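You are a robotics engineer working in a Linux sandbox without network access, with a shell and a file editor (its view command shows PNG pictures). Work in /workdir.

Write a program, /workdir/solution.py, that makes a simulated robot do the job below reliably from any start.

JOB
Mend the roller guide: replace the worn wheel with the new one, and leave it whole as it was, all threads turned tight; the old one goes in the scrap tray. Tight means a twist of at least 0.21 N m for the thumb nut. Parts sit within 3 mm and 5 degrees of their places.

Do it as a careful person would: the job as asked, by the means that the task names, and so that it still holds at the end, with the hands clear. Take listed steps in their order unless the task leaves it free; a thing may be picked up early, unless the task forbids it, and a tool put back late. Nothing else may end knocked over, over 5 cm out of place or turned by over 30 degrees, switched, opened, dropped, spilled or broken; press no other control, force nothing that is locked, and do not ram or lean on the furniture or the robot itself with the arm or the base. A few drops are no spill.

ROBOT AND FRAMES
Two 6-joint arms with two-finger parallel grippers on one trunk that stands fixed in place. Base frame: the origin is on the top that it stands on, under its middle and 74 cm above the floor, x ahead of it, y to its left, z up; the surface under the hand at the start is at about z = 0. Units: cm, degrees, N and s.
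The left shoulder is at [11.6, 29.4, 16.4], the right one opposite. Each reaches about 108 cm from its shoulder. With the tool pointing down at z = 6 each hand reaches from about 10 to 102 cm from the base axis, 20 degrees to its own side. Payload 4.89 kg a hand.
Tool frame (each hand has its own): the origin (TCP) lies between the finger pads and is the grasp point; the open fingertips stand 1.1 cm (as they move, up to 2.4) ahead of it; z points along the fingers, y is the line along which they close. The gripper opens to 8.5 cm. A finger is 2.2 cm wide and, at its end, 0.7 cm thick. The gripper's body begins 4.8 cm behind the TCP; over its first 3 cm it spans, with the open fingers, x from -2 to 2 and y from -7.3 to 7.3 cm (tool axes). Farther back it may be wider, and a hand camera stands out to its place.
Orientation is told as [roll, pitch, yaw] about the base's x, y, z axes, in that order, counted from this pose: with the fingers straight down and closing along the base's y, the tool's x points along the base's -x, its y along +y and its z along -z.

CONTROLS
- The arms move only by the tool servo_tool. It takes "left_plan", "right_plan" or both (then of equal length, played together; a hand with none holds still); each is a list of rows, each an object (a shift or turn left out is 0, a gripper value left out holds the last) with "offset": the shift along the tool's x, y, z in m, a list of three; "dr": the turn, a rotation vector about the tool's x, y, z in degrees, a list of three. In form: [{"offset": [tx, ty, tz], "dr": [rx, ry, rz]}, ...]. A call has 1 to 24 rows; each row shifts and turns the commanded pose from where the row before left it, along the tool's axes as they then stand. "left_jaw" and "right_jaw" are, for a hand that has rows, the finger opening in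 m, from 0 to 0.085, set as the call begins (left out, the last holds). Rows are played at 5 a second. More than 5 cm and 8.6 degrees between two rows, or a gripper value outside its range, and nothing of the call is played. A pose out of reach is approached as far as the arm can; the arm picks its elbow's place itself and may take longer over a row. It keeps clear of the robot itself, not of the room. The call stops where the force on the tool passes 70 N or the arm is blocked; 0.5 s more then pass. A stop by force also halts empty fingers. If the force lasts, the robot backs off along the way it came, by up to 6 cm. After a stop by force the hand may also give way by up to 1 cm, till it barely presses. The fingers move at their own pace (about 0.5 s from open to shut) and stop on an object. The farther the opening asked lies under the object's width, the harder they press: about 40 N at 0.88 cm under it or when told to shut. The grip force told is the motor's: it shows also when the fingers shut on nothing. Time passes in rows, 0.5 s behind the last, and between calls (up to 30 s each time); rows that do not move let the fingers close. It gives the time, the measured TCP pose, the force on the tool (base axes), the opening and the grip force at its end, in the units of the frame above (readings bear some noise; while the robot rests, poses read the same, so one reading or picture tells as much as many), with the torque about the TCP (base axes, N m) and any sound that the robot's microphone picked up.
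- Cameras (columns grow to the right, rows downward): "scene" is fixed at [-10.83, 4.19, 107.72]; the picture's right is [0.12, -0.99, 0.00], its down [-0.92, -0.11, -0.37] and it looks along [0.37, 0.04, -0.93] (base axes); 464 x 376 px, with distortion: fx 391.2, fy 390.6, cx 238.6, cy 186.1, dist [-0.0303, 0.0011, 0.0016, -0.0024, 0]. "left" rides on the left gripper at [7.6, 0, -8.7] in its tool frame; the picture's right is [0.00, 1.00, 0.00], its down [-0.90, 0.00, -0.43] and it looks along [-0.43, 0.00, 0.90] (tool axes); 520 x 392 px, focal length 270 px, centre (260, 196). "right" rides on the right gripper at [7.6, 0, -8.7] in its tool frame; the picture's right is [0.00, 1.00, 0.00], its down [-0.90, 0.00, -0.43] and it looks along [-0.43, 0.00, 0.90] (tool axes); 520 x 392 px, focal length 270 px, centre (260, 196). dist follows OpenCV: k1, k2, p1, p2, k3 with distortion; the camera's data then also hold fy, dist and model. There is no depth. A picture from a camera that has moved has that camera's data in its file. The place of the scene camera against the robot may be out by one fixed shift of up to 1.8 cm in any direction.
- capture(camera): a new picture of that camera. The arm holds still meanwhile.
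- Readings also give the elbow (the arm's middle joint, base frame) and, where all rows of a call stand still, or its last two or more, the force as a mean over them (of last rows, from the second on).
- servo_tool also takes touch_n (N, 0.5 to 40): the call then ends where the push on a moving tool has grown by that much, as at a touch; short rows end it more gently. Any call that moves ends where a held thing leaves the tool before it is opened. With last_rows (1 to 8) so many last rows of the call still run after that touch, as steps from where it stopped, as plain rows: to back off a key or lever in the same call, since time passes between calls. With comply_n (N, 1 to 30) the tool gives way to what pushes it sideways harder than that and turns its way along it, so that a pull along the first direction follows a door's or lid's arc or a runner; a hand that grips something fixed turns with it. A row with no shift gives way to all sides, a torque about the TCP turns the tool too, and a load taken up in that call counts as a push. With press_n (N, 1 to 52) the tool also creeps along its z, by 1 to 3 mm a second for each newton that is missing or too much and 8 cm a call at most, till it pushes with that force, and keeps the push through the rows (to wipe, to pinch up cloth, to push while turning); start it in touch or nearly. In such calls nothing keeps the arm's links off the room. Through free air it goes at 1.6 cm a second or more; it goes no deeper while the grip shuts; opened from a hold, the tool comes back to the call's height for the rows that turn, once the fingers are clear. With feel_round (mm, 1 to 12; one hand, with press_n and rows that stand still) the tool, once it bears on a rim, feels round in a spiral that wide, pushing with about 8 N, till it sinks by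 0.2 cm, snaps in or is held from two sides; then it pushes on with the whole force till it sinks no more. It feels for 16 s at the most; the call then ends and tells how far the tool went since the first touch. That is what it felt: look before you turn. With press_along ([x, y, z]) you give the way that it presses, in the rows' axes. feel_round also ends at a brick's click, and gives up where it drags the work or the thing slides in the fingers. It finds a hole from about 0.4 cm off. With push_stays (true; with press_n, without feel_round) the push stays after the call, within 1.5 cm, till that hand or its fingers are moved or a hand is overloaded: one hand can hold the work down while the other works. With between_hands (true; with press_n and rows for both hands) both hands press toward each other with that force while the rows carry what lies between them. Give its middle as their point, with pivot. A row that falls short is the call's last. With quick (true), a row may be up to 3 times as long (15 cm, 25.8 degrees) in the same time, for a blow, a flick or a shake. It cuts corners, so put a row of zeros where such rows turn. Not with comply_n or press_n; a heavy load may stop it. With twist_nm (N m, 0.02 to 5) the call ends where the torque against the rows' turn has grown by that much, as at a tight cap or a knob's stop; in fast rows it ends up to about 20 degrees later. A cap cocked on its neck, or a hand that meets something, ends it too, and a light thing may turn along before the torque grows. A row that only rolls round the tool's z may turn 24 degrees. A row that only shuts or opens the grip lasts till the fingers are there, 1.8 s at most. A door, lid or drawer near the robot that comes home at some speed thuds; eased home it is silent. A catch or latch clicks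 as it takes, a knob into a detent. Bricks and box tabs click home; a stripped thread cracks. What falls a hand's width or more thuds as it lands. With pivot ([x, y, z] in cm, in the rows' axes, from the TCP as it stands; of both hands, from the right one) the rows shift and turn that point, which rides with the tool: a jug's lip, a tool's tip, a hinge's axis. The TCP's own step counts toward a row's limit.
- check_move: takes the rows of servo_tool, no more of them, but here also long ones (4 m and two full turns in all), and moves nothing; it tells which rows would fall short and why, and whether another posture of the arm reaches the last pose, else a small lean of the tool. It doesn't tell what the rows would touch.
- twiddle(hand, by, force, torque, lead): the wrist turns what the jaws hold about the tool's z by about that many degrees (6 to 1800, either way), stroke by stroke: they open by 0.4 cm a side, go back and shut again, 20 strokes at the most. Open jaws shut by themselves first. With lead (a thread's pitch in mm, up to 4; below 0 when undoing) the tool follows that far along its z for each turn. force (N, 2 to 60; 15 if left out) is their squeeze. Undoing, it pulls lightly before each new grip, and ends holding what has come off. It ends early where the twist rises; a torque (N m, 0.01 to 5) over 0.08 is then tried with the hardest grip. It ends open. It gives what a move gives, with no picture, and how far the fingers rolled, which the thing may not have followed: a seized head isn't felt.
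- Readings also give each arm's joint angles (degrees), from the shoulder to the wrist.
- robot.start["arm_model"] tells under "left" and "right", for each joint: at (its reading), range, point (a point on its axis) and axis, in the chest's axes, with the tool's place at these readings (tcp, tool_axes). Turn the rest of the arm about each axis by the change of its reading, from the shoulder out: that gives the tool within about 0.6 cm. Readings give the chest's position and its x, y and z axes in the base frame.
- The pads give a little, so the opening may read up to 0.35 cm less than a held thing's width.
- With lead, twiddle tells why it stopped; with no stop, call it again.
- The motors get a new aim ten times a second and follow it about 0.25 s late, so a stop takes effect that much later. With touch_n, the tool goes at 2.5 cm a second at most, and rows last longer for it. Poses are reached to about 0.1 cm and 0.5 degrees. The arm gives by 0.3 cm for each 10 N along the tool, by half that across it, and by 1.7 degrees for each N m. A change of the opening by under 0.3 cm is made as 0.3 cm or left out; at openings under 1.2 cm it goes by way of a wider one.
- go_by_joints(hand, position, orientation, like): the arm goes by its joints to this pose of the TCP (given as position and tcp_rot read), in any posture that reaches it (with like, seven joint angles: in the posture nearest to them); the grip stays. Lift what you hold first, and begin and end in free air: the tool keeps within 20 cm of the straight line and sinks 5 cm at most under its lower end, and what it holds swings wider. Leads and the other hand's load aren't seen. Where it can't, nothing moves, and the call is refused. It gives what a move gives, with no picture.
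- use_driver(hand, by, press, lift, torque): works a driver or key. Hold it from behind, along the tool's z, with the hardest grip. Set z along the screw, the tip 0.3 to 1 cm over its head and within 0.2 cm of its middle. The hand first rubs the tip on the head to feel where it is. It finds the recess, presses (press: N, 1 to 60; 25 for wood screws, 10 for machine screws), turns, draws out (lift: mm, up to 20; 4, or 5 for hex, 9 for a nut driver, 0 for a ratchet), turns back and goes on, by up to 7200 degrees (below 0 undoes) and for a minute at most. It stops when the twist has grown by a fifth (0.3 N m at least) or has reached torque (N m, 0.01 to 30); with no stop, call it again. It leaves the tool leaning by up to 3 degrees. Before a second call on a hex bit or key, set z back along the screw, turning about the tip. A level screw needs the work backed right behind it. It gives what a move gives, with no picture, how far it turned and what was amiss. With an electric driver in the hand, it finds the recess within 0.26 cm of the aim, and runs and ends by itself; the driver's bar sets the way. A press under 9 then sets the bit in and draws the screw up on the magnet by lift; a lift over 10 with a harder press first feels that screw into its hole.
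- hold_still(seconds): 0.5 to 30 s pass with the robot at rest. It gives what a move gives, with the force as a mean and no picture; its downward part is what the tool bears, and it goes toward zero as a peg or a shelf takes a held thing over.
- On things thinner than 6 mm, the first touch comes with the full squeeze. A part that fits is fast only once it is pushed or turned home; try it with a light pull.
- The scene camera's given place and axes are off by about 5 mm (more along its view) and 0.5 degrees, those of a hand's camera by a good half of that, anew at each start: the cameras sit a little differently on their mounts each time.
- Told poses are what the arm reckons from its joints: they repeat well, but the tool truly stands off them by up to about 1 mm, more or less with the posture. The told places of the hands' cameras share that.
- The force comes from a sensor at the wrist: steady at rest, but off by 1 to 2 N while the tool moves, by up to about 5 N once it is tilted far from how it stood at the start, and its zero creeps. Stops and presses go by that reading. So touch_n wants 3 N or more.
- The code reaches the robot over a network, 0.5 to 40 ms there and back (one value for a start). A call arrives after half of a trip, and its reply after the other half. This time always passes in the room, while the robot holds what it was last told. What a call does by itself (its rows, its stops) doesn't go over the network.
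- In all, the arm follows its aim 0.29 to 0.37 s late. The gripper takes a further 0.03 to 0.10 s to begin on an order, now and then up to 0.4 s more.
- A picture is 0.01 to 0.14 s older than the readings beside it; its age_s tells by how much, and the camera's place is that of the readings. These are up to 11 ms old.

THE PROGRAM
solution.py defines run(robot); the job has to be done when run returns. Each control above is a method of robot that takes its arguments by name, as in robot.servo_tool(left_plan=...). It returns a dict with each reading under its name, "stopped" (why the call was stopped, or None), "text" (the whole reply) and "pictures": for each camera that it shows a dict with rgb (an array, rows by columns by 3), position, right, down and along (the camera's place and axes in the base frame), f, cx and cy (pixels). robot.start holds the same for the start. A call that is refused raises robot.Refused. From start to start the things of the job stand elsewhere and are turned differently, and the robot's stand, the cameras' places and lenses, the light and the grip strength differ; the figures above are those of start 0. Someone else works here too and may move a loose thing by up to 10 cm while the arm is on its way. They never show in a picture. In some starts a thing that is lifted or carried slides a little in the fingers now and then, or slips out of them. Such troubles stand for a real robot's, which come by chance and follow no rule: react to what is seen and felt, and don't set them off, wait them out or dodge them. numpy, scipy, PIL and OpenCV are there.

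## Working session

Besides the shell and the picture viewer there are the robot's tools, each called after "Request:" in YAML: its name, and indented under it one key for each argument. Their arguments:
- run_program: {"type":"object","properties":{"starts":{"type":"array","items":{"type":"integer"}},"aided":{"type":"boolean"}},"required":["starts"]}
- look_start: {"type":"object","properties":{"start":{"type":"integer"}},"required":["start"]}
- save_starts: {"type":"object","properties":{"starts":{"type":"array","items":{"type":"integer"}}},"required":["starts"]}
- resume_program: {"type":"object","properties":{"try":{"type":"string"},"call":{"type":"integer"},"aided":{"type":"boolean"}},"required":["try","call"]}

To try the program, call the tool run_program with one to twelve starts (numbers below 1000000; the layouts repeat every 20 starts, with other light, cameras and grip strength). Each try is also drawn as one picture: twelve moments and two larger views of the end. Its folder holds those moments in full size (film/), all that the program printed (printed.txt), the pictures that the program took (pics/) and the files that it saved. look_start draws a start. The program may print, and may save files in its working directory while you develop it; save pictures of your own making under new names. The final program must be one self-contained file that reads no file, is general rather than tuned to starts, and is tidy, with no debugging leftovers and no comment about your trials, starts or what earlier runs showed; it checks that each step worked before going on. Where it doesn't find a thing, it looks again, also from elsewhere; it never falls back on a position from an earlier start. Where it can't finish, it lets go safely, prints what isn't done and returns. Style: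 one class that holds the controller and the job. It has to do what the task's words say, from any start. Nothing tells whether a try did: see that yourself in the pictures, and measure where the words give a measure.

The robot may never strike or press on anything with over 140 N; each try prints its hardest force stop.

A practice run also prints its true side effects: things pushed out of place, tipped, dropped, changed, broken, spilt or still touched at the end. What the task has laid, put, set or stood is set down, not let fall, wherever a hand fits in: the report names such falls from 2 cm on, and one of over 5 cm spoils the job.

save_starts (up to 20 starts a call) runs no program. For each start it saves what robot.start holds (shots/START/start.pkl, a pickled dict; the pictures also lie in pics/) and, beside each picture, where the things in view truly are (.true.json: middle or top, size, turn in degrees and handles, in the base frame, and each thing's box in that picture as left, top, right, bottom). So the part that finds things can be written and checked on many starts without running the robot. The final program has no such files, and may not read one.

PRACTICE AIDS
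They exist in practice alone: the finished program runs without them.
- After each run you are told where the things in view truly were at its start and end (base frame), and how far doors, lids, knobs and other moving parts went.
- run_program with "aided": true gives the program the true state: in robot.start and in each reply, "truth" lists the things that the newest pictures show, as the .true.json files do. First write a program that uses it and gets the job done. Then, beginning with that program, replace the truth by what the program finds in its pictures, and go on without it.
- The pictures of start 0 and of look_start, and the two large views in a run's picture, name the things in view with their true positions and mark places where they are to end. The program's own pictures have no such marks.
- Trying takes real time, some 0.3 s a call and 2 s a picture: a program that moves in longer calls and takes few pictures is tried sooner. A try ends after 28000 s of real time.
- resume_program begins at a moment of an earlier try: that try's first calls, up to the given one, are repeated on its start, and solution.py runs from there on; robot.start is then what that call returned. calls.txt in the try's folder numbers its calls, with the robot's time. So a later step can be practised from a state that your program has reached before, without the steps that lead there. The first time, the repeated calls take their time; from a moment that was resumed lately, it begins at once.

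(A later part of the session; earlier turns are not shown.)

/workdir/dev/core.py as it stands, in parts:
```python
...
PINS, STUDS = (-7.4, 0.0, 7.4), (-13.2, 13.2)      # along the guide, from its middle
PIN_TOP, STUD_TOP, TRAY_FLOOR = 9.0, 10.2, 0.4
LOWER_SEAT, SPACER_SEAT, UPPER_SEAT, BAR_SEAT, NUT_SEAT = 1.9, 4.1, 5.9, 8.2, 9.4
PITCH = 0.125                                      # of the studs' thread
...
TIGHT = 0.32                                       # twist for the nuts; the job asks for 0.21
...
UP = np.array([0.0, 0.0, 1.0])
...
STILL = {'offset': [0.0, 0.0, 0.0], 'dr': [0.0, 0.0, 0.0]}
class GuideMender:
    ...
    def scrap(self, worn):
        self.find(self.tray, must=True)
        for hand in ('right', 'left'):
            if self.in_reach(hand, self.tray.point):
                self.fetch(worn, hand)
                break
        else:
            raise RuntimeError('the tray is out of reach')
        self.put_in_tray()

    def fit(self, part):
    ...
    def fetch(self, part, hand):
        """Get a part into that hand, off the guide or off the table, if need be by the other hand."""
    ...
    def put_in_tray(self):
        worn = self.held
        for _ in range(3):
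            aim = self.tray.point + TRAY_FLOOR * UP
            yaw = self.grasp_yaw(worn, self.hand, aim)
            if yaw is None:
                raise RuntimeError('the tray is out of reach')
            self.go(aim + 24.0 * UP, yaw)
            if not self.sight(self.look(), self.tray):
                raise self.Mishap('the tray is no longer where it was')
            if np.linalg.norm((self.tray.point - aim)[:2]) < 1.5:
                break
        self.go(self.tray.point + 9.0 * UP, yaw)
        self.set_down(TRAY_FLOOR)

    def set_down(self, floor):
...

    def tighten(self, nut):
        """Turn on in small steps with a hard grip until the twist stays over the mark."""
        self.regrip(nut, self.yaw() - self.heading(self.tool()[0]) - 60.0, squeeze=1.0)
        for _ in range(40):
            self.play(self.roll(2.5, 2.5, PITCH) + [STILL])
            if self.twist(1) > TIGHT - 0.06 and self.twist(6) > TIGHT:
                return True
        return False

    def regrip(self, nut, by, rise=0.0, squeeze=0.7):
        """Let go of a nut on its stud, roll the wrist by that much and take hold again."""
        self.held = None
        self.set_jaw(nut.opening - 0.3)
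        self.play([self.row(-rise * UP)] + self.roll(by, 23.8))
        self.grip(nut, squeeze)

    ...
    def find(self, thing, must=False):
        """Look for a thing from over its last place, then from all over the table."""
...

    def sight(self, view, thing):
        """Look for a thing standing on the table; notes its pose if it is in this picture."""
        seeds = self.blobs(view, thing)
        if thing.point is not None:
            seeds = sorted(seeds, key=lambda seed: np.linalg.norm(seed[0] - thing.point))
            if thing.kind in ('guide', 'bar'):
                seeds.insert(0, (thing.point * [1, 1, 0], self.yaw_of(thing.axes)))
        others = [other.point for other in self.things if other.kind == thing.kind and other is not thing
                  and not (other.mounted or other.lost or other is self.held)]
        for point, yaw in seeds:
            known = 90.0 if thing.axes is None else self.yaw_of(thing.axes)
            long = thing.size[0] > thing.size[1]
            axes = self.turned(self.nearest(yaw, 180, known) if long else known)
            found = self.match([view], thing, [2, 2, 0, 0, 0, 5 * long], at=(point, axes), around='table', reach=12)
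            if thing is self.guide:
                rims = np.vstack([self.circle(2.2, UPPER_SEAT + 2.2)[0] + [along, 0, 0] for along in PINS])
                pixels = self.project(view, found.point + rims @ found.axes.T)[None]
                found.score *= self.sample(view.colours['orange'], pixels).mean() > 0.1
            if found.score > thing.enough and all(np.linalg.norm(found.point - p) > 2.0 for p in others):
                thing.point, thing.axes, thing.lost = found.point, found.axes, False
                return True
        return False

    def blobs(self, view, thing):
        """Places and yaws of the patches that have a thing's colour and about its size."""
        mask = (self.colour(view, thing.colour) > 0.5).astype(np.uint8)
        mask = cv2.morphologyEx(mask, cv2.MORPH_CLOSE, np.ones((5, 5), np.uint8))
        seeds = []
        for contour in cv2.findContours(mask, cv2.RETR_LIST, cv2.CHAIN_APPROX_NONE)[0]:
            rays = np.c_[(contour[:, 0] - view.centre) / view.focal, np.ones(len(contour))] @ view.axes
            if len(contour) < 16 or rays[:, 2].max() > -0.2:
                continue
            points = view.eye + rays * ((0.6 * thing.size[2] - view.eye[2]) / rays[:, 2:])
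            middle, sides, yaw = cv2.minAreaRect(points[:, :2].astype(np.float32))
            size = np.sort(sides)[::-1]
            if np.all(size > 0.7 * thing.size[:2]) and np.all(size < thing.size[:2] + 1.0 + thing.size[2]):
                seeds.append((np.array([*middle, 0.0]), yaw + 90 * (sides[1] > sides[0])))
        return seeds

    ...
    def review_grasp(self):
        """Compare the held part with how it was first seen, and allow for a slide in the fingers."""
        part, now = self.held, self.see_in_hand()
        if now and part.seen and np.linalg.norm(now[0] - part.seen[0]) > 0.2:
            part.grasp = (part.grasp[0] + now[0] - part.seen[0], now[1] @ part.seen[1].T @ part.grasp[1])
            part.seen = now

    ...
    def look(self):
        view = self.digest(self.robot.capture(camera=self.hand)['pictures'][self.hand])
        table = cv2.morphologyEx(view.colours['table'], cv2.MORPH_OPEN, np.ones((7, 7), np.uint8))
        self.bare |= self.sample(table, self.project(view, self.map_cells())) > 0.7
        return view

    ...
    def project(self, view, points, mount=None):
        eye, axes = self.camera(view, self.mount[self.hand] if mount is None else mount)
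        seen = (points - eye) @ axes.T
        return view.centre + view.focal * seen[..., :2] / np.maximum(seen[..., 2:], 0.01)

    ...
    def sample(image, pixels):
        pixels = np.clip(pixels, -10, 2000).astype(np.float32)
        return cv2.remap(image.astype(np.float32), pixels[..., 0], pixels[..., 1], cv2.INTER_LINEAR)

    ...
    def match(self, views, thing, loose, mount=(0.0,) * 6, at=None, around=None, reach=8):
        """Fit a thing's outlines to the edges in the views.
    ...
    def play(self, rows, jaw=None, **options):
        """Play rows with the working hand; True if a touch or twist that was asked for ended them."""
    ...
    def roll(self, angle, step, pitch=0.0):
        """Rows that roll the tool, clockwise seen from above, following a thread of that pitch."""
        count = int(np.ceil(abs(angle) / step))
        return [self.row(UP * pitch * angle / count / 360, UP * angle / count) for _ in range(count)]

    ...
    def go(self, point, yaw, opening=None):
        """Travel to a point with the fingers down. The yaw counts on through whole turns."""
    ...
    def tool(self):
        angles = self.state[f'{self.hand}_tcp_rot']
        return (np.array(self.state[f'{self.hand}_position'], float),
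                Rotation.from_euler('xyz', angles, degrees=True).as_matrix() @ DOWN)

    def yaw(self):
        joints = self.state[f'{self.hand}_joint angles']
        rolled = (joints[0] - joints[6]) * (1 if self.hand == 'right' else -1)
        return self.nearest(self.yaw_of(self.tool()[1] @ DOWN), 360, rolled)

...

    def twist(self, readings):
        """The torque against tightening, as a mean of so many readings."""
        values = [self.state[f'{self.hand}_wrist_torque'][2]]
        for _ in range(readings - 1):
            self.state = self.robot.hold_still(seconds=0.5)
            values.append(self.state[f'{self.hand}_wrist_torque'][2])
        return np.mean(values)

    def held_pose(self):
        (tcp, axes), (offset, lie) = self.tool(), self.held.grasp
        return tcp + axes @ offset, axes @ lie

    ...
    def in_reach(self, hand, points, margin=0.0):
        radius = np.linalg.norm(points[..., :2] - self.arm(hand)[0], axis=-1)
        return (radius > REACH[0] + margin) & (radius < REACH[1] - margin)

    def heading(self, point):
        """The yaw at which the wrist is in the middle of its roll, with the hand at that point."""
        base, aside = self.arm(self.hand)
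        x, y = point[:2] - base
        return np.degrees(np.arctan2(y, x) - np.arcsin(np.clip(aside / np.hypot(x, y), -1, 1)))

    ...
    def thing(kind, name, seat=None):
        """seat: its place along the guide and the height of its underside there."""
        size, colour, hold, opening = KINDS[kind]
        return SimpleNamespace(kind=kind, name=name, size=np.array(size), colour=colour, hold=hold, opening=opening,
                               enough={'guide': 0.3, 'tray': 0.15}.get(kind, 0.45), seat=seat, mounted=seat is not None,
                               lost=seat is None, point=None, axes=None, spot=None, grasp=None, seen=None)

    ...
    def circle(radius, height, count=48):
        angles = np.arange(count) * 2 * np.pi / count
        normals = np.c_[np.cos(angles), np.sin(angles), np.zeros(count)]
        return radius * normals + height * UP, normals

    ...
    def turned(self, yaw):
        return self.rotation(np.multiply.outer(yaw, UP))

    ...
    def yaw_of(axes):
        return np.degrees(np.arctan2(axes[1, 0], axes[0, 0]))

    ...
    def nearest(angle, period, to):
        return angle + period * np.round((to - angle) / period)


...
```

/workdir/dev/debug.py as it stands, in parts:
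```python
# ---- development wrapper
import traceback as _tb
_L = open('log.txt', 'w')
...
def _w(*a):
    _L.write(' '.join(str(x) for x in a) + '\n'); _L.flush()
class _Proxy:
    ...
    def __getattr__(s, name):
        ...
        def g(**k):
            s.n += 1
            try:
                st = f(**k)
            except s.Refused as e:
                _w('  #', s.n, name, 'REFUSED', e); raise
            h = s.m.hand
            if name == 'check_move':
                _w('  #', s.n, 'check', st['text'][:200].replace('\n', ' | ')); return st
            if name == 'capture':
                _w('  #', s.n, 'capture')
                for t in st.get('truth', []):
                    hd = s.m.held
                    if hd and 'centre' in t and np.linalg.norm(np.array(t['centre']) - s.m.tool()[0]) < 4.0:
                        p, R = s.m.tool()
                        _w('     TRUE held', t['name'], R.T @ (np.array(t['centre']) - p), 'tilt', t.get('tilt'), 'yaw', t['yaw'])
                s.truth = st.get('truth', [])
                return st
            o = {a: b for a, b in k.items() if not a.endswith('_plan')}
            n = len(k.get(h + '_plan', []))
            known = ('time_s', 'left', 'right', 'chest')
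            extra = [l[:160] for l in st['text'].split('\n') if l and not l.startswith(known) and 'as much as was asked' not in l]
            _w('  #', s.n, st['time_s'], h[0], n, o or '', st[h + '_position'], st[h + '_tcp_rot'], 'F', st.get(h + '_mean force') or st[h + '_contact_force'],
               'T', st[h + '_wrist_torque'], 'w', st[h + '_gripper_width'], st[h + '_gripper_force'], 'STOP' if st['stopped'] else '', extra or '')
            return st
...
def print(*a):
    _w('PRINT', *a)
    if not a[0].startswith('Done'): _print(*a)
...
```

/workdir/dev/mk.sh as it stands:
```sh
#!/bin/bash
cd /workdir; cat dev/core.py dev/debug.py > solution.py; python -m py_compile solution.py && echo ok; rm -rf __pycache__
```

```bash
cd /workdir; for r in 005_start7 006_start7 007_start7; do echo $r; grep -n -B1 -E "^ +(thumb nut|wheel|black|tie|worn)" runs/$r/printed.txt | cut -c1-110 | grep -v "^--" | tail -40 | head -60; done | head -130
```

```text
005_start7
119:    thumb nut [31.5, 18.2, 11.1] 110.0 0
120:    thumb nut [22.1, -14.9, 1.2] -41.0 0
126-servo 198.2 right [31.55, 18.22, 13.31] [0.0, 0.1, -150.2] F [-0.25, 0.6, -4.88] T [0.02, -0.11, 0.03] w 3
127:    thumb nut [31.5, 18.2, 11.2] 69.0 0
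128:    thumb nut [22.1, -14.9, 1.2] -41.0 0
134-servo 210.6 right [31.51, 18.2, 13.42] [-0.1, 0.1, -150.1] F [-0.48, 0.36, -5.55] T [0.03, -0.09, 0.0] w 3
135:    thumb nut [31.5, 18.2, 11.3] 29.0 0
136:    thumb nut [22.1, -14.9, 1.2] -41.0 0
142-servo 222.8 right [31.55, 18.21, 13.8] [0.0, 0.3, -150.0] F [-0.09, 0.4, -0.29] T [-0.07, -0.03, -0.01] w 
143:    thumb nut [31.5, 18.2, 11.6] -11.0 0
144:    thumb nut [22.1, -14.9, 1.2] -41.0 0
151-servo 234.0 right [14.98, -13.11, 8.41] [-0.1, 0.1, 179.7] F [-0.6, 0.1, 0.0] T [-0.02, -0.09, -0.02] w 4.
152:    thumb nut [14.9, -13.0, 1.2] -41.0 0
153:    thumb nut [22.1, -14.9, 1.2] -41.0 0
161-servo 250.4 right [31.51, 5.03, 18.01] [0.0, 0.0, 90.0] F [-0.38, 0.2, -2.15] T [-0.06, 0.05, -0.01] w 2.8
162:    tie bar [31.5, 5.0, 16.0] -90.0 0
167-servo 257.7 right [20.46, 7.04, 7.62] [0.1, 0.0, 89.9] F [-0.7, 0.1, 0.5] T [-0.02, -0.09, -0.02] w 4.96 0
168:    tie bar [20.5, 7.1, 0.6] -90.0 0
174-servo 268.5 right [31.6, 4.96, 18.08] [0.0, 0.0, 89.9] F [-0.54, 0.09, 0.21] T [-0.1, -0.03, -0.01] w 5.2 
175:    wheel [31.5, 12.4, 3.0] -90.0 0
176:    wheel [31.5, 12.4, 7.0] -90.0 0
177:    wheel [42.5, 22.4, 1.1] 74.0 0
178:    wheel [31.6, 5.0, 16.3] -91.0 1
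179:    wheel [31.4, -2.4, 3.0] -90.0 0
180:    wheel [31.4, -2.4, 7.0] -90.0 0
185-servo 277.5 right [12.99, 14.99, 7.93] [0.4, -0.2, -179.8] F [-0.6, 0.8, 0.4] T [-0.11, -0.08, -0.03] w 7.
186:    wheel [31.5, 12.4, 3.0] -90.0 0
187:    wheel [31.5, 12.4, 7.0] -90.0 0
188:    wheel [42.5, 22.4, 1.1] 74.0 0
189:    wheel [13.0, 15.0, 1.1] -4.0 0
190:    wheel [31.4, -2.4, 3.0] -90.0 0
191:    wheel [31.4, -2.4, 7.0] -90.0 0
197-servo 289.9 right [31.5, 4.97, 18.09] [-0.2, 0.2, 89.9] F [-0.91, -0.02, 0.19] T [-0.07, -0.1, -0.02] w 2.
198:    black spacer [31.5, 5.0, 16.1] -90.0 1
203-servo 298.8 right [14.01, -4.06, 7.93] [0.0, 0.3, -179.9] F [-0.8, 0.3, 0.2] T [-0.05, -0.11, -0.02] w 4.0
204:    black spacer [14.0, -4.0, 0.9] 0.0 0
210-servo 311.1 right [31.49, 5.03, 18.01] [-0.2, 0.2, 90.1] F [-0.59, -0.21, -0.06] T [-0.03, -0.05, -0.03] w
211:    worn wheel [31.5, 5.0, 16.3] -90.0 1
216-servo 319.5 right [33.4, -24.18, 8.29] [-0.1, 0.0, 90.2] F [-1.2, -0.1, -0.5] T [0.01, -0.16, -0.02] w 6.4
217:    worn wheel [33.5, -24.2, 1.5] -90.0 0
006_start7
76-473.9  [31.48, 5.01, 18.02] [0.0, 0.0, 89.9] F [-0.81, -0.1, 0.35] T [-0.05, -0.08, -0.01] w 4.04 0.1  
77:    black spacer [31.4, 5.0, 5.0] -77.0 0
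89-496.7  [31.41, 5.0, 18.04] [-0.1, 0.1, 89.9] F [-0.25, -0.22, 0.49] T [-0.05, -0.06, -0.01] w 7.08 0.0  
90:    wheel [31.5, 12.4, 3.0] -90.0 0
91:    wheel [31.5, 12.4, 7.0] -90.0 0
92:    wheel [31.5, 5.0, 7.0] 164.0 0
93:    wheel [31.5, 5.0, 3.0] -98.0 0
94:    wheel [31.4, -2.4, 3.0] -90.0 0
95:    wheel [31.4, -2.4, 7.0] -90.0 0
122-548.4  [31.45, 4.93, 18.0] [0.0, 0.0, 90.0] F [-0.76, 0.0, 0.73] T [-0.11, -0.09, -0.02] w 4.96 0.1  
123:    tie bar [31.5, 5.0, 8.8] -90.0 0
007_start7
5-569.3 hold [31.44, -7.91, 14.27] [0.1, 0.1, -154.9] F [0.0, 0.14, 1.62] T [-0.04, 0.02, 0.01] w 3.12 33.6  
6:    thumb nut [14.9, -13.0, 1.2] -41.0 0
7:    thumb nut [31.7, -7.8, 11.4] -14.0 3
9-587.6 hold [31.26, -8.32, 14.16] [1.3, 0.5, -155.8] F [-0.94, -5.34, 6.25] T [-0.23, 0.03, -0.03] w 3.12 34.
10:    thumb nut [14.9, -13.0, 1.2] -41.0 0
11:    thumb nut [31.6, -8.2, 11.4] -13.0 1
19-598.5  [31.34, -8.34, 14.06] [0.3, -1.0, -115.0] F [-4.9, -9.2, 3.69] T [-0.32, 0.22, 0.01] w 3.08 33.9  
20:    thumb nut [14.9, -13.0, 1.2] -41.0 0
21:    thumb nut [31.5, -8.1, 11.3] 29.0 0
31-620.6  [31.69, -8.33, 14.08] [0.2, -0.2, -115.1] F [3.98, -5.8, 4.19] T [-0.25, 0.24, 0.0] w 3.08 34.1  
32:    thumb nut [14.9, -13.0, 1.2] -41.0 0
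33:    thumb nut [31.8, -8.1, 11.3] 29.0 0
40-635.2  [31.7, -8.28, 13.95] [0.5, -0.2, -115.1] F [3.4, -3.9, 1.2] T [-0.22, -0.04, 0.01] w 3.12 27.0  
41:    thumb nut [14.9, -13.0, 1.2] -41.0 0
42:    thumb nut [31.8, -8.1, 11.1] 69.0 0
46-645.0  [31.69, -8.27, 13.79] [0.3, -0.1, -114.9] F [4.0, -7.2, 3.3] T [-0.1, 0.35, 0.02] w 3.12 27.2  
47:    thumb nut [14.9, -13.0, 1.2] -41.0 0
48:    thumb nut [31.8, -8.1, 11.0] 109.0 0
52-655.1  [31.66, -8.26, 13.62] [0.3, 0.1, -114.9] F [4.7, -3.6, 0.6] T [-0.02, 0.31, 0.0] w 3.12 26.6  
53:    thumb nut [14.9, -13.0, 1.2] -41.0 0
54:    thumb nut [31.8, -8.1, 10.9] 149.0 0
58-665.7  [31.67, -8.24, 13.51] [0.2, -0.1, -114.6] F [4.4, -2.9, 1.4] T [-0.14, 0.22, 0.02] w 3.08 26.8  
59:    thumb nut [14.9, -13.0, 1.2] -41.0 0
60:    thumb nut [31.8, -8.1, 10.8] -171.0 0
64-676.0  [31.76, -8.18, 13.39] [0.7, -0.3, -70.1] F [0.7, 1.5, 1.8] T [0.1, -0.04, -0.12] w 3.08 27.5 STOP ['
65:    thumb nut [14.9, -13.0, 1.2] -41.0 0
66:    thumb nut [31.8, -8.1, 10.7] -81.0 0
68-678.8 hold [31.76, -8.17, 13.39] [0.7, -0.4, -69.5] F [0.01, 0.97, 0.7] T [-0.1, 0.03, 0.0] w 3.08 27.1  
69:    thumb nut [14.9, -13.0, 1.2] -41.0 0
70:    thumb nut [31.8, -8.1, 10.7] -81.0 0
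75-686.2  [31.75, -8.17, 13.39] [1.0, -0.3, -83.7] F [0.13, -0.16, 0.65] T [-0.06, -0.04, 0.43] w 3.08 26.6  
76:    thumb nut [14.9, -13.0, 1.2] -41.0 0
77:    thumb nut [31.8, -8.1, 10.7] -94.0 0
```

```bash
cd /workdir/dev; python - <<'E'
s=open('core.py').read()
old=s[s.index("    def tighten(self"):s.index("    def regrip(self")]
new='''    def tighten(self, nut):
        """Turn on in small steps with a hard grip until two of them in a row meet the full twist."""
        self.regrip(nut, self.yaw() - self.heading(self.tool()[0]) - 60.0, squeeze=1.0)
        zero, twists = self.twist(), [0.0]
        for _ in range(30):
            self.play(self.roll(2.5, 2.5, PITCH) + [STILL])
            twists.append(self.twist() - max(zero, 0.0))
            if min(twists[-2:]) > TIGHT:
                return True
        return False

'''
s=s.replace(old,new)
old=s[s.index("    def twist(self"):s.index("    def held_pose(self")]
new='''    def twist(self):
        """The torque against tightening."""
        return self.state[f'{self.hand}_wrist_torque'][2]

'''
s=s.replace(old,new)
s=s.replace("""        self.find(self.tray, must=True)
        for hand in ('right', 'left'):
            if self.in_reach(hand, self.tray.point):
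                self.fetch(worn, hand)
                break
        else:
            raise RuntimeError('the tray is out of reach')
        self.put_in_tray()
""","""        self.tray.lost = True
        self.find(self.tray, must=True)
        for hand in ('right', 'left'):
            if self.in_reach(hand, self.tray.point):
                self.fetch(worn, hand)
                break
        else:
            raise RuntimeError('the tray is out of reach')
        self.put_in_tray()
""")
s=s.replace("""            self.go(aim + 24.0 * UP, yaw)
            if not self.sight(self.look(), self.tray):
                raise""","""            self.go(aim + 9.0 * UP, yaw)
            if not self.sight(self.look(), self.tray):
                self.tray.lost = True
                raise""")
s=s.replace("""        self.go(self.tray.point + 9.0 * UP, yaw)
        self.set_down(TRAY_FLOOR)""","""        self.set_down(TRAY_FLOOR)""")
# no false slides along the line of sight
s=s.replace("np.linalg.norm(now[0] - part.seen[0]) > 0.2:","abs((now[0] - part.seen[0]) @ [0.82, 0, 0.57]) > 0.12:")
open('core.py','w').write(s)
d=open('debug.py').read()
d=d.replace("""_w('     TRUE held', t['name'], R.T @ (np.array(t['centre']) - p), 'tilt', t.get('tilt'), 'yaw', t['yaw'])""","""_w('     TRUE held', t['name'], R.T @ (np.array(t['centre']) - p), 'tilt', t.get('tilt'), 'yaw', t['yaw'])
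                _T.append((s.n, s.m.tool(), s.m.held and s.m.held.name, st.get('truth'), dict(s.m.mount), st['pictures'][h]['position']))
                _pk.dump(_T, open('truth.pkl', 'wb'))""")
d=d.replace("import traceback as _tb","import traceback as _tb, pickle as _pk\n_T = []")
open('debug.py','w').write(d)
E
./mk.sh; python - <<'E'
import json
print(open('/workdir/shots/3/pics/000_scene.true.json').read()[:900])
E
```

```text
ok
{"time_s": 0.0, "things": [{"name": "wheel", "centre": [31.5, 12.4, 3.0], "size": [5.2, 5.2, 2.2], "yaw": -90.0, "tilt": 0, "foot_top_z": [1.9, 4.1], "box": [210, 151, 219, 167]}, {"name": "wheel", "centre": [31.5, 12.4, 7.0], "size": [5.2, 5.2, 2.2], "yaw": -90.0, "tilt": 0, "foot_top_z": [5.9, 8.1], "box": [209, 135, 232, 153]}, {"name": "wheel", "centre": [27.5, 29.7, 1.1], "size": [5.2, 5.2, 2.2], "yaw": -128.0, "tilt": 0, "foot_top_z": [0.0, 2.2], "box": [178, 119, 198, 136]}, {"name": "wheel", "centre": [31.5, 5.0, 7.0], "size": [5.2, 5.2, 2.2], "yaw": -90.0, "tilt": 0, "foot_top_z": [5.9, 8.1], "box": [218, 153, 242, 173]}, {"name": "wheel", "centre": [31.5, -2.4, 3.0], "size": [5.2, 5.2, 2.2], "yaw": -90.0, "tilt": 0, "foot_top_z": [1.9, 4.1], "box": [228, 191, 244, 210]}, {"name": "wheel", "centre": [31.5, -2.4, 7.0], "size": [5.2, 5.2, 2.2], "yaw": -90.0, "tilt": 0, "foot_top_z
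```

```bash
cd /workdir/dev; python - <<'E'
s=open('core.py').read()
old=s[s.index("    def sight(self"):s.index("    def blobs(self")]
new='''    def sight(self, view, thing):
        """Look for a thing standing on the table; notes its pose if it is in this picture."""
        seeds, long = self.blobs(view, thing), thing.size[0] > thing.size[1]
        known = 90.0 if thing.axes is None else self.yaw_of(thing.axes)
        if long and thing.point is not None:
            seeds.append((thing.point * [1, 1, 0], known))
        others = [other.point for other in self.things if other.kind == thing.kind and other is not thing
                  and not (other.mounted or other.lost or other is self.held)]
        best, best_merit = None, -np.inf
        for point, yaw in seeds:
            axes = self.turned(self.nearest(yaw, 180, known) if long else known)
            found = self.match([view], thing, [2, 2, 0, 0, 0, 5 * long], at=(point, axes), around='table', reach=12)
            if thing is self.guide:
                rims = np.vstack([self.circle(2.2, UPPER_SEAT + 2.2)[0] + [along, 0, 0] for along in PINS])
                pixels = self.project(view, found.point + rims @ found.axes.T)[None]
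                found.score *= self.sample(view.colours['orange'], pixels).mean() > 0.1
            merit = found.score - (0 if long or thing.point is None else np.linalg.norm(found.point - thing.point) / 20)
            if (found.score > thing.enough and merit > best_merit
                    and all(np.linalg.norm(found.point - other) > 2.0 for other in others)):
                best, best_merit = found, merit
        if best:
            thing.point, thing.axes, thing.lost = best.point, best.axes, False
        return best is not None

'''
s=s.replace(old,new)
open('core.py','w').write(s)
E
./mk.sh
```

```text
ok
```

Request:
run_program:
  starts: [2,3,4,5,6,8,9,12,13,14,17,19]
  aided: true

```text
start 2: the program ran to its end; ended at 801 s after 484 calls; force stops 0; side effects: none; picture: runs/011_start2/film.png
truly, at the start (base frame, cm): wheel middle [31.5, 12.4, 3.0], turned -90.0 degrees; wheel middle [31.5, 12.4, 7.0], turned -90.0 degrees; wheel middle [17.6, 13.4, 1.1], turned 179.0 degrees; wheel middle [31.5, 5.0, 7.0], turned -90.0 degrees; wheel middle [31.5, -2.4, 3.0], turned -90.0 degrees; wheel middle [31.5, -2.4, 7.0], turned -90.0 degrees; tie bar middle [31.5, 5.0, 8.8], turned -90.0 degrees; thumb nut middle [31.5, 18.2, 10.6], turned -90.0 degrees; thumb nut middle [31.5, -8.2, 10.6], turned -90.0 degrees; worn wheel middle [31.5, 5.0, 3.0], turned -90.0 degrees; scrap top [32.8, -23.5, 0.4], turned -122.0 degrees; leaflet middle [62.5, -2.3, 13.3], turned -105.0 degrees; tape measure middle [69.0, -47.0, 3.3], turned -70.0 degrees; scrap tray middle [32.8, -23.5, 1.8], turned -122.0 degrees; guide base middle [31.5, 5.0, 5.1], turned -90.0 degrees
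truly, at the end (base frame, cm): wheel middle [31.2, 12.3, 3.0], turned -90.0 degrees; wheel middle [31.2, 12.3, 7.0], turned -90.0 degrees; wheel middle [31.3, 5.0, 3.0], turned 179.0 degrees; wheel middle [31.3, 4.9, 7.0], turned -90.0 degrees; wheel middle [31.3, -2.4, 3.0], turned -90.0 degrees; wheel middle [31.3, -2.4, 7.0], turned -90.0 degrees; tie bar middle [31.2, 4.9, 8.8], turned -90.0 degrees; thumb nut middle [31.2, 18.2, 10.6], turned 33.0 degrees; thumb nut middle [31.4, -8.2, 10.6], turned 14.0 degrees; worn wheel middle [33.0, -23.4, 1.5], turned 166.0 degrees; scrap top [32.8, -23.5, 0.4], turned -122.0 degrees; guide base middle [31.3, 5.0, 5.1], turned -90.0 degrees; scrap tray middle [32.8, -23.5, 1.8], turned -122.0 degrees; leaflet middle [62.5, -2.3, 13.3], turned -105.0 degrees
The guide is mended.

start 3: the program ran to its end; ended at 839 s after 522 calls; force stops 0; side effects: none; picture: runs/011_start3/film.png
truly, at the start (base frame, cm): wheel middle [31.5, 12.4, 3.0], turned -90.0 degrees; wheel middle [31.5, 12.4, 7.0], turned -90.0 degrees; wheel middle [27.5, 29.7, 1.1], turned -128.0 degrees; wheel middle [31.5, 5.0, 7.0], turned -90.0 degrees; wheel middle [31.5, -2.4, 3.0], turned -90.0 degrees; wheel middle [31.5, -2.4, 7.0], turned -90.0 degrees; tie bar middle [31.5, 5.0, 8.8], turned -90.0 degrees; thumb nut middle [31.5, 18.2, 10.6], turned -90.0 degrees; thumb nut middle [31.5, -8.2, 10.6], turned -90.0 degrees; worn wheel middle [31.5, 5.0, 3.0], turned -90.0 degrees; scrap top [23.6, -25.7, 0.4], turned -90.0 degrees; leaflet middle [63.1, 16.5, 13.3], turned -79.0 degrees; guide base middle [31.5, 5.0, 5.1], turned -90.0 degrees
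truly, at the end (base frame, cm): wheel middle [31.5, 12.4, 3.0], turned -90.0 degrees; wheel middle [31.5, 12.4, 7.0], turned -90.0 degrees; wheel middle [31.5, 5.0, 3.0], turned -127.0 degrees; wheel middle [31.5, 5.0, 7.0], turned -90.0 degrees; wheel middle [31.4, -2.4, 3.0], turned -90.0 degrees; wheel middle [31.4, -2.4, 7.0], turned -90.0 degrees; tie bar middle [31.5, 5.0, 8.8], turned -90.0 degrees; thumb nut middle [31.5, 18.2, 10.6], turned -54.0 degrees; thumb nut middle [31.4, -8.2, 10.6], turned 32.0 degrees; worn wheel middle [23.6, -25.9, 1.5], turned -31.0 degrees; scrap top [23.6, -25.7, 0.4], turned -90.0 degrees; guide base middle [31.4, 5.0, 5.1], turned -90.0 degrees; scrap tray middle [23.6, -25.7, 1.8], turned -90.0 degrees; leaflet middle [63.1, 16.5, 13.3], turned -79.0 degrees
With the new wheel: the fingers did not get it.
The guide is mended.

start 4: the program ran to its end; ended at 819 s after 520 calls; force stops 0; side effects: none; picture: runs/011_start4/film.png
truly, at the start (base frame, cm): wheel middle [26.5, 12.4, 3.0], turned -90.0 degrees; wheel middle [26.5, 12.4, 7.0], turned -90.0 degrees; wheel middle [21.6, 28.9, 1.1], turned 87.0 degrees; wheel middle [26.5, 5.0, 7.0], turned -90.0 degrees; wheel middle [26.5, -2.4, 3.0], turned -90.0 degrees; wheel middle [26.5, -2.4, 7.0], turned -90.0 degrees; tie bar middle [26.5, 5.0, 8.8], turned -90.0 degrees; thumb nut middle [26.5, 18.2, 10.6], turned -90.0 degrees; thumb nut middle [26.5, -8.2, 10.6], turned -90.0 degrees; worn wheel middle [26.5, 5.0, 3.0], turned -90.0 degrees; scrap top [36.3, -23.5, 0.4], turned -91.0 degrees; leaflet middle [58.5, -3.5, 13.3], turned -89.0 degrees; scrap tray middle [36.3, -23.5, 1.8], turned -91.0 degrees; guide base middle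 [26.5, 5.0, 5.1], turned -90.0 degrees
truly, at the end (base frame, cm): wheel middle [26.3, 12.2, 3.0], turned -90.0 degrees; wheel middle [26.3, 12.2, 7.0], turned -90.0 degrees; wheel middle [26.3, 4.8, 3.0], turned 116.0 degrees; wheel middle [26.3, 4.8, 7.0], turned -15.0 degrees; wheel middle [26.3, -2.6, 3.0], turned -90.0 degrees; wheel middle [26.3, -2.6, 7.0], turned -90.0 degrees; tie bar middle [26.3, 4.8, 8.8], turned -90.0 degrees; thumb nut middle [26.4, 18.0, 10.6], turned 58.0 degrees; thumb nut middle [26.3, -8.4, 10.6], turned 29.0 degrees; worn wheel middle [36.5, -23.6, 1.5], turned -173.0 degrees; scrap top [36.3, -23.5, 0.4], turned -91.0 degrees; guide base middle [26.3, 4.8, 5.1], turned -90.0 degrees; leaflet middle [58.5, -3.5, 13.3], turned -89.0 degrees; scrap tray middle [36.3, -23.5, 1.8], turned -91.0 degrees
With the thumb nut 2: the fingers did not get it.
The guide is mended.

start 5: the program ran to its end; ended at 814 s after 510 calls; force stops 0; side effects: none; picture: runs/011_start5/film.png
truly, at the start (base frame, cm): wheel middle [21.5, 17.4, 3.0], turned -90.0 degrees; wheel middle [21.5, 17.4, 7.0], turned -90.0 degrees; wheel middle [21.5, 10.0, 7.0], turned -90.0 degrees; wheel middle [21.5, 2.6, 3.0], turned -90.0 degrees; wheel middle [21.5, 2.6, 7.0], turned -90.0 degrees; tie bar middle [21.5, 10.0, 8.8], turned -90.0 degrees; thumb nut middle [21.5, 23.2, 10.6], turned -90.0 degrees; thumb nut middle [21.5, -3.2, 10.6], turned -90.0 degrees; worn wheel middle [21.5, 10.0, 3.0], turned -90.0 degrees; scrap top [10.6, -12.1, 0.4], turned -90.0 degrees; leaflet middle [43.6, 1.3, 13.3], turned -97.0 degrees
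truly, at the end (base frame, cm): wheel middle [21.4, 17.4, 3.0], turned -90.0 degrees; wheel middle [21.4, 17.4, 7.0], turned -90.0 degrees; wheel middle [21.4, 10.0, 3.0], turned -16.0 degrees; wheel middle [21.3, 10.0, 7.0], turned 15.0 degrees; wheel middle [21.3, 2.6, 3.0], turned -90.0 degrees; wheel middle [21.3, 2.6, 7.0], turned -90.0 degrees; tie bar middle [21.4, 9.9, 8.8], turned -90.0 degrees; thumb nut middle [21.4, 23.2, 10.6], turned 138.0 degrees; thumb nut middle [21.3, -3.2, 10.6], turned 32.0 degrees; worn wheel middle [10.6, -12.1, 1.5], turned 180.0 degrees; scrap top [10.6, -12.1, 0.4], turned -90.0 degrees; guide base middle [21.4, 10.0, 5.1], turned -90.0 degrees; leaflet middle [43.6, 1.3, 13.3], turned -97.0 degrees; scrap tray middle [10.6, -12.1, 1.8], turned -90.0 degrees
The guide is mended.

start 6: the program ran to its end; ended at 809 s after 493 calls; force stops 0; side effects: none; picture: runs/011_start6/film.png
truly, at the start (base frame, cm): wheel middle [31.5, 17.4, 3.0], turned -90.0 degrees; black spacer middle [31.5, 17.4, 5.0], turned -90.0 degrees; wheel middle [31.5, 17.4, 7.0], turned -90.0 degrees; wheel middle [41.6, 11.6, 1.1], turned -156.0 degrees; black spacer middle [31.5, 10.0, 5.0], turned -90.0 degrees; wheel middle [31.5, 10.0, 7.0], turned -90.0 degrees; wheel middle [31.5, 2.6, 3.0], turned -90.0 degrees; black spacer middle [31.5, 2.6, 5.0], turned -90.0 degrees; wheel middle [31.5, 2.6, 7.0], turned -90.0 degrees; tie bar middle [31.5, 10.0, 8.8], turned -90.0 degrees; thumb nut middle [31.5, 23.2, 10.6], turned -90.0 degrees; thumb nut middle [31.5, -3.2, 10.6], turned -90.0 degrees; worn wheel middle [31.5, 10.0, 3.0], turned -90.0 degrees; scrap top [27.5, -16.2, 0.4], turned -80.0 degrees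; leaflet middle [62.0, 14.5, 13.3], turned -73.0 degrees; guide base middle [31.5, 10.0, 5.1], turned -90.0 degrees
truly, at the end (base frame, cm): wheel middle [31.4, 17.4, 3.0], turned -90.0 degrees; black spacer middle [31.4, 17.4, 5.0], turned -90.0 degrees; wheel middle [31.4, 17.4, 7.0], turned -90.0 degrees; wheel middle [31.4, 10.0, 3.0], turned 143.0 degrees; black spacer middle [31.4, 10.0, 5.0], turned -90.0 degrees; wheel middle [31.4, 10.0, 7.0], turned -90.0 degrees; wheel middle [31.4, 2.6, 3.0], turned -90.0 degrees; black spacer middle [31.4, 2.6, 5.0], turned -90.0 degrees; wheel middle [31.4, 2.6, 7.0], turned -90.0 degrees; tie bar middle [31.4, 10.0, 8.8], turned -90.0 degrees; thumb nut middle [31.5, 23.2, 10.6], turned 32.0 degrees; thumb nut middle [31.3, -3.2, 10.6], turned 33.0 degrees; worn wheel middle [27.7, -16.3, 1.5], turned -150.0 degrees; scrap top [27.5, -16.2, 0.4], turned -80.0 degrees; guide base middle [31.4, 10.0, 5.1], turned -90.0 degrees; scrap tray middle [27.5, -16.2, 1.8], turned -80.0 degrees
The guide is mended.

start 8: the program ran to its end; ended at 819 s after 509 calls; force stops 0; side effects: none; picture: runs/011_start8/film.png
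truly, at the start (base frame, cm): wheel middle [31.5, 17.4, 3.0], turned -90.0 degrees; wheel middle [31.5, 17.4, 7.0], turned -90.0 degrees; wheel middle [17.4, 21.6, 1.1], turned 40.0 degrees; wheel middle [31.5, 10.0, 7.0], turned -90.0 degrees; wheel middle [31.5, 2.6, 3.0], turned -90.0 degrees; wheel middle [31.5, 2.6, 7.0], turned -90.0 degrees; tie bar middle [31.5, 10.0, 8.8], turned -90.0 degrees; thumb nut middle [31.5, 23.2, 10.6], turned -90.0 degrees; thumb nut middle [31.5, -3.2, 10.6], turned -90.0 degrees; worn wheel middle [31.5, 10.0, 3.0], turned -90.0 degrees; scrap top [40.6, -21.0, 0.4], turned -63.0 degrees; scrap tray middle [40.6, -21.0, 1.8], turned -63.0 degrees; leaflet middle [58.8, 15.0, 13.3], turned -74.0 degrees; guide base middle [31.5, 10.0, 5.1], turned -90.0 degrees; tape measure middle [69.0, -42.0, 3.3], turned -70.0 degrees
truly, at the end (base frame, cm): wheel middle [31.2, 17.4, 3.0], turned -90.0 degrees; wheel middle [31.2, 17.4, 7.0], turned -90.0 degrees; wheel middle [31.2, 10.0, 3.0], turned 39.0 degrees; wheel middle [31.2, 10.0, 7.0], turned -30.0 degrees; wheel middle [31.2, 2.6, 3.0], turned -90.0 degrees; wheel middle [31.2, 2.6, 7.0], turned -90.0 degrees; tie bar middle [31.3, 10.0, 8.8], turned -90.0 degrees; thumb nut middle [31.3, 23.2, 10.6], turned 21.0 degrees; thumb nut middle [31.2, -3.2, 10.6], turned 17.0 degrees; worn wheel middle [40.7, -20.8, 1.5], turned -165.0 degrees; scrap top [40.6, -21.0, 0.4], turned -63.0 degrees; guide base middle [31.2, 10.0, 5.1], turned -90.0 degrees; leaflet middle [58.8, 15.0, 13.3], turned -74.0 degrees
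The guide is mended.

start 9: the program ran to its end; ended at 808 s after 503 calls; force stops 0; side effects: none; picture: runs/011_start9/film.png
truly, at the start (base frame, cm): wheel middle [26.5, 12.4, 3.0], turned -90.0 degrees; wheel middle [26.5, 12.4, 7.0], turned -90.0 degrees; wheel middle [37.0, 27.0, 1.1], turned 0.0 degrees; wheel middle [26.5, 5.0, 7.0], turned -90.0 degrees; wheel middle [26.5, -2.4, 3.0], turned -90.0 degrees; wheel middle [26.5, -2.4, 7.0], turned -90.0 degrees; tie bar middle [26.5, 5.0, 8.8], turned -90.0 degrees; thumb nut middle [26.5, 18.2, 10.6], turned -90.0 degrees; thumb nut middle [26.5, -8.2, 10.6], turned -90.0 degrees; worn wheel middle [26.5, 5.0, 3.0], turned -90.0 degrees; scrap top [20.5, -28.8, 0.4], turned -66.0 degrees; leaflet middle [48.1, -4.4, 13.3], turned -99.0 degrees; tape measure middle [64.0, -47.0, 3.3], turned -70.0 degrees; scrap tray middle [20.5, -28.8, 1.8], turned -66.0 degrees
truly, at the end (base frame, cm): wheel middle [26.2, 12.3, 3.0], turned -90.0 degrees; wheel middle [26.2, 12.3, 7.0], turned -90.0 degrees; wheel middle [26.2, 4.9, 3.0], turned 0.0 degrees; wheel middle [26.2, 4.9, 7.0], turned -91.0 degrees; wheel middle [26.2, -2.5, 3.0], turned -90.0 degrees; wheel middle [26.2, -2.5, 7.0], turned -90.0 degrees; tie bar middle [26.2, 4.9, 8.8], turned -90.0 degrees; thumb nut middle [26.2, 18.1, 10.6], turned 29.0 degrees; thumb nut middle [26.2, -8.3, 10.6], turned 15.0 degrees; worn wheel middle [20.5, -29.0, 1.5], turned -135.0 degrees; scrap top [20.5, -28.8, 0.4], turned -66.0 degrees; guide base middle [26.2, 4.9, 5.1], turned -90.0 degrees; leaflet middle [48.4, -4.4, 13.3], turned -100.0 degrees
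The guide is mended.

start 12: the program ran to its end; ended at 1005 s after 638 calls; force stops 6, the hardest at 76 N; side effects: none; picture: runs/011_start12/film.png
truly, at the start (base frame, cm): wheel middle [21.5, 7.4, 3.0], turned -90.0 degrees; wheel middle [21.5, 7.4, 7.0], turned -90.0 degrees; wheel middle [33.5, 9.1, 1.1], turned -22.0 degrees; wheel middle [21.5, 0.0, 7.0], turned -90.0 degrees; wheel middle [21.5, -7.4, 3.0], turned -90.0 degrees; wheel middle [21.5, -7.4, 7.0], turned -90.0 degrees; tie bar middle [21.5, 0.0, 8.8], turned -90.0 degrees; thumb nut middle [21.5, 13.2, 10.6], turned -90.0 degrees; thumb nut middle [21.5, -13.2, 10.6], turned -90.0 degrees; worn wheel middle [21.5, 0.0, 3.0], turned -90.0 degrees; scrap top [28.8, -30.8, 0.4], turned -78.0 degrees; leaflet middle [51.6, 11.1, 13.3], turned -91.0 degrees; scrap tray middle [28.8, -30.8, 1.8], turned -78.0 degrees; tape measure middle [59.0, -52.0, 3.3], turned -70.0 degrees; guide base middle [21.5, 0.0, 5.1], turned -90.0 degrees
truly, at the end (base frame, cm): wheel middle [21.5, 7.4, 3.0], turned -90.0 degrees; wheel middle [21.5, 7.4, 7.0], turned -90.0 degrees; wheel middle [21.5, 0.0, 3.0], turned 8.0 degrees; wheel middle [21.5, 0.0, 7.0], turned -89.0 degrees; wheel middle [21.4, -7.4, 3.0], turned -90.0 degrees; wheel middle [21.4, -7.4, 7.0], turned -90.0 degrees; tie bar middle [29.8, -5.9, 1.4], turned -81.0 degrees; thumb nut middle [11.6, 12.9, 1.2], turned -169.0 degrees; worn wheel middle [28.9, -31.1, 1.5], turned -15.0 degrees; scrap top [28.8, -30.8, 0.4], turned -78.0 degrees; guide base middle [21.4, 0.0, 5.1], turned -90.0 degrees; leaflet middle [51.6, 11.1, 13.3], turned -91.0 degrees; scrap tray middle [28.8, -30.8, 1.8], turned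 -78.0 degrees
With the tie bar: it slipped out of the fingers.
With the tie bar: the fingers did not get it.
With the new wheel: the arm stopped (stopped in row 16 (left hand): the force on the tool passed its limit at 76 N (the readings are from after the stop); the commanded pose is now the measured one).
With the new wheel: the arm stopped (stopped in row 3 (left hand): the force on the tool passed its limit at 74 N (the readings are from after the stop); the commanded pose is now the measured one).
With the new wheel: the arm stopped (stopped in row 3 (left hand): the force on the tool passed its limit at 76 N (the readings are from after the stop); the commanded pose is now the measured one).
With the new wheel: the arm stopped (stopped in row 3 (left hand): the force on the tool passed its limit at 70 N (the readings are from after the stop); the commanded pose is now the measured one).
With the new wheel: the arm stopped (stopped in row 4 (left hand): the force on the tool passed its limit at 70 N (the readings are from after the stop); the commanded pose is now the measured one).
With the new wheel: the arm stopped (stopped in row 4 (left hand): the force on the tool passed its limit at 70 N (the readings are from after the stop); the commanded pose is now the measured one).
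With the tie bar: it is no longer where it was.
With the tie bar: it is no longer where it was.
With the tie bar: it is no longer where it was.
With the tie bar: it is no longer where it was.
With the tie bar: it is no longer where it was.
With the tie bar: it is no longer where it was.
With the tie bar: it is no longer where it was.
Stopped: too many mishaps with the tie bar. Not done: fit the tie bar; fit the thumb nut 2; fit the thumb nut 1; check the guide.

start 13: the program ran to its end; ended at 857 s after 524 calls; force stops 0; side effects: none; picture: runs/011_start13/film.png
truly, at the start (base frame, cm): wheel middle [26.5, 12.4, 3.0], turned -90.0 degrees; wheel middle [26.5, 12.4, 7.0], turned -90.0 degrees; wheel middle [37.9, 13.7, 1.1], turned -136.0 degrees; wheel middle [26.5, 5.0, 7.0], turned -90.0 degrees; wheel middle [26.5, -2.4, 3.0], turned -90.0 degrees; wheel middle [26.5, -2.4, 7.0], turned -90.0 degrees; tie bar middle [26.5, 5.0, 8.8], turned -90.0 degrees; thumb nut middle [26.5, 18.2, 10.6], turned -90.0 degrees; thumb nut middle [26.5, -8.2, 10.6], turned -90.0 degrees; worn wheel middle [26.5, 5.0, 3.0], turned -90.0 degrees; scrap top [14.3, -23.2, 0.4], turned -123.0 degrees; leaflet middle [55.4, 14.5, 13.3], turned -85.0 degrees; tape measure middle [64.0, -47.0, 3.3], turned -70.0 degrees; guide base middle [26.5, 5.0, 5.1], turned -90.0 degrees
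truly, at the end (base frame, cm): wheel middle [26.4, 12.4, 3.0], turned -90.0 degrees; wheel middle [26.4, 12.4, 7.0], turned -90.0 degrees; wheel middle [26.4, 5.0, 3.0], turned -106.0 degrees; wheel middle [26.4, 5.0, 7.0], turned -91.0 degrees; wheel middle [26.4, -2.4, 3.0], turned -90.0 degrees; wheel middle [26.4, -2.4, 7.0], turned -90.0 degrees; tie bar middle [26.5, 5.1, 8.8], turned -90.0 degrees; thumb nut middle [26.4, 18.2, 10.6], turned 14.0 degrees; thumb nut middle [26.4, -8.2, 10.6], turned 24.0 degrees; worn wheel middle [14.1, -23.3, 1.5], turned -59.0 degrees; scrap top [14.3, -23.2, 0.4], turned -123.0 degrees; guide base middle [26.4, 5.0, 5.1], turned -90.0 degrees; leaflet middle [55.4, 14.5, 13.3], turned -85.0 degrees; scrap tray middle [14.3, -23.2, 1.8], turned -123.0 degrees
The guide is mended.

start 14: the program ran to its end; ended at 806 s after 514 calls; force stops 0; side effects: none; picture: runs/011_start14/film.png
truly, at the start (base frame, cm): wheel middle [26.5, 17.4, 3.0], turned -90.0 degrees; black spacer middle [26.5, 17.4, 5.0], turned -90.0 degrees; wheel middle [26.5, 17.4, 7.0], turned -90.0 degrees; wheel middle [17.5, 32.6, 1.1], turned -85.0 degrees; black spacer middle [26.5, 10.0, 5.0], turned -90.0 degrees; wheel middle [26.5, 10.0, 7.0], turned -90.0 degrees; wheel middle [26.5, 2.6, 3.0], turned -90.0 degrees; black spacer middle [26.5, 2.6, 5.0], turned -90.0 degrees; wheel middle [26.5, 2.6, 7.0], turned -90.0 degrees; tie bar middle [26.5, 10.0, 8.8], turned -90.0 degrees; thumb nut middle [26.5, 23.2, 10.6], turned -90.0 degrees; thumb nut middle [26.5, -3.2, 10.6], turned -90.0 degrees; worn wheel middle [26.5, 10.0, 3.0], turned -90.0 degrees; scrap top [30.1, -16.0, 0.4], turned -86.0 degrees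; leaflet middle [54.6, 22.5, 13.3], turned -94.0 degrees; guide base middle [26.5, 10.0, 5.1], turned -90.0 degrees
truly, at the end (base frame, cm): wheel middle [26.5, 17.4, 3.0], turned -90.0 degrees; black spacer middle [26.5, 17.4, 5.0], turned -90.0 degrees; wheel middle [26.5, 17.4, 7.0], turned -90.0 degrees; wheel middle [26.4, 10.0, 3.0], turned -160.0 degrees; black spacer middle [26.4, 10.0, 5.0], turned -92.0 degrees; wheel middle [26.4, 10.0, 7.0], turned -45.0 degrees; wheel middle [26.3, 2.6, 3.0], turned -90.0 degrees; black spacer middle [26.3, 2.6, 5.0], turned -90.0 degrees; wheel middle [26.3, 2.6, 7.0], turned -90.0 degrees; tie bar middle [26.3, 10.0, 8.8], turned -90.0 degrees; thumb nut middle [26.5, 23.2, 10.6], turned 31.0 degrees; thumb nut middle [26.3, -3.2, 10.6], turned 30.0 degrees; worn wheel middle [30.2, -15.9, 1.5], turned -150.0 degrees; scrap top [30.1, -16.0, 0.4], turned -86.0 degrees; guide base middle [26.4, 10.0, 5.1], turned -90.0 degrees; scrap tray middle [30.1, -16.0, 1.8], turned -86.0 degrees
The guide is mended.

start 17: the program ran to its end; ended at 812 s after 511 calls; force stops 0; side effects: none; picture: runs/011_start17/film.png
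truly, at the start (base frame, cm): wheel middle [31.5, 7.4, 3.0], turned -90.0 degrees; wheel middle [31.5, 7.4, 7.0], turned -90.0 degrees; wheel middle [30.5, 28.4, 1.1], turned -68.0 degrees; wheel middle [31.5, 0.0, 7.0], turned -90.0 degrees; wheel middle [31.5, -7.4, 3.0], turned -90.0 degrees; black spacer middle [31.5, -7.4, 5.0], turned -90.0 degrees; wheel middle [31.5, -7.4, 7.0], turned -90.0 degrees; tie bar middle [31.5, 0.0, 8.8], turned -90.0 degrees; thumb nut middle [31.5, 13.2, 10.6], turned -90.0 degrees; thumb nut middle [31.5, -13.2, 10.6], turned -90.0 degrees; worn wheel middle [31.5, 0.0, 3.0], turned -90.0 degrees; scrap top [25.1, -31.6, 0.4], turned -83.0 degrees; leaflet middle [62.7, 13.3, 13.3], turned -80.0 degrees; guide base middle [31.5, 0.0, 5.1], turned -90.0 degrees; tape measure middle [69.0, -52.0, 3.3], turned -70.0 degrees
truly, at the end (base frame, cm): wheel middle [31.4, 7.3, 3.0], turned -90.0 degrees; wheel middle [31.4, 7.3, 7.0], turned -90.0 degrees; wheel middle [31.5, -0.1, 3.0], turned -69.0 degrees; wheel middle [31.4, -0.1, 7.0], turned -90.0 degrees; wheel middle [31.4, -7.5, 3.0], turned -90.0 degrees; black spacer middle [31.4, -7.5, 5.0], turned -90.0 degrees; wheel middle [31.4, -7.5, 7.0], turned -90.0 degrees; tie bar middle [31.4, -0.1, 8.8], turned -90.0 degrees; thumb nut middle [31.4, 13.1, 10.6], turned 32.0 degrees; thumb nut middle [31.4, -13.3, 10.6], turned 16.0 degrees; worn wheel middle [25.1, -32.0, 1.5], turned -15.0 degrees; scrap top [25.1, -31.6, 0.4], turned -83.0 degrees; guide base middle [31.4, -0.1, 5.1], turned -90.0 degrees; scrap tray middle [25.1, -31.6, 1.8], turned -83.0 degrees; leaflet middle [62.7, 13.3, 13.3], turned -80.0 degrees
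The guide is mended.

start 19: the program ran to its end; ended at 948 s after 582 calls; force stops 0; side effects: none; picture: runs/011_start19/film.png
truly, at the start (base frame, cm): wheel middle [26.5, 7.4, 3.0], turned -90.0 degrees; wheel middle [26.5, 7.4, 7.0], turned -90.0 degrees; wheel middle [28.5, 33.6, 1.1], turned -45.0 degrees; wheel middle [26.5, 0.0, 7.0], turned -90.0 degrees; wheel middle [26.5, -7.4, 3.0], turned -90.0 degrees; wheel middle [26.5, -7.4, 7.0], turned -90.0 degrees; tie bar middle [26.5, 0.0, 8.8], turned -90.0 degrees; thumb nut middle [26.5, 13.2, 10.6], turned -90.0 degrees; thumb nut middle [26.5, -13.2, 10.6], turned -90.0 degrees; worn wheel middle [26.5, 0.0, 3.0], turned -90.0 degrees; scrap top [25.1, -34.4, 0.4], turned -90.0 degrees; tape measure middle [64.0, -52.0, 3.3], turned -70.0 degrees; leaflet middle [56.6, 1.5, 13.3], turned -86.0 degrees
truly, at the end (base frame, cm): wheel middle [26.4, 7.5, 3.0], turned -90.0 degrees; wheel middle [26.4, 7.5, 7.0], turned -90.0 degrees; wheel middle [26.4, 0.1, 3.0], turned -45.0 degrees; wheel middle [26.3, 0.1, 7.0], turned -90.0 degrees; wheel middle [26.3, -7.3, 3.0], turned -90.0 degrees; wheel middle [26.3, -7.3, 7.0], turned -90.0 degrees; tie bar middle [26.4, 0.0, 8.8], turned -90.0 degrees; thumb nut middle [26.4, 13.3, 10.6], turned 31.0 degrees; thumb nut middle [26.3, -13.1, 10.6], turned 30.0 degrees; worn wheel middle [22.9, -33.1, 1.5], turned -90.0 degrees; scrap top [24.0, -34.3, 0.4], turned -90.0 degrees; guide base middle [26.4, 0.1, 5.1], turned -90.0 degrees; leaflet middle [56.6, 1.5, 13.3], turned -86.0 degrees
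With the upper wheel: it slipped out of the fingers.
The guide is mended.
```

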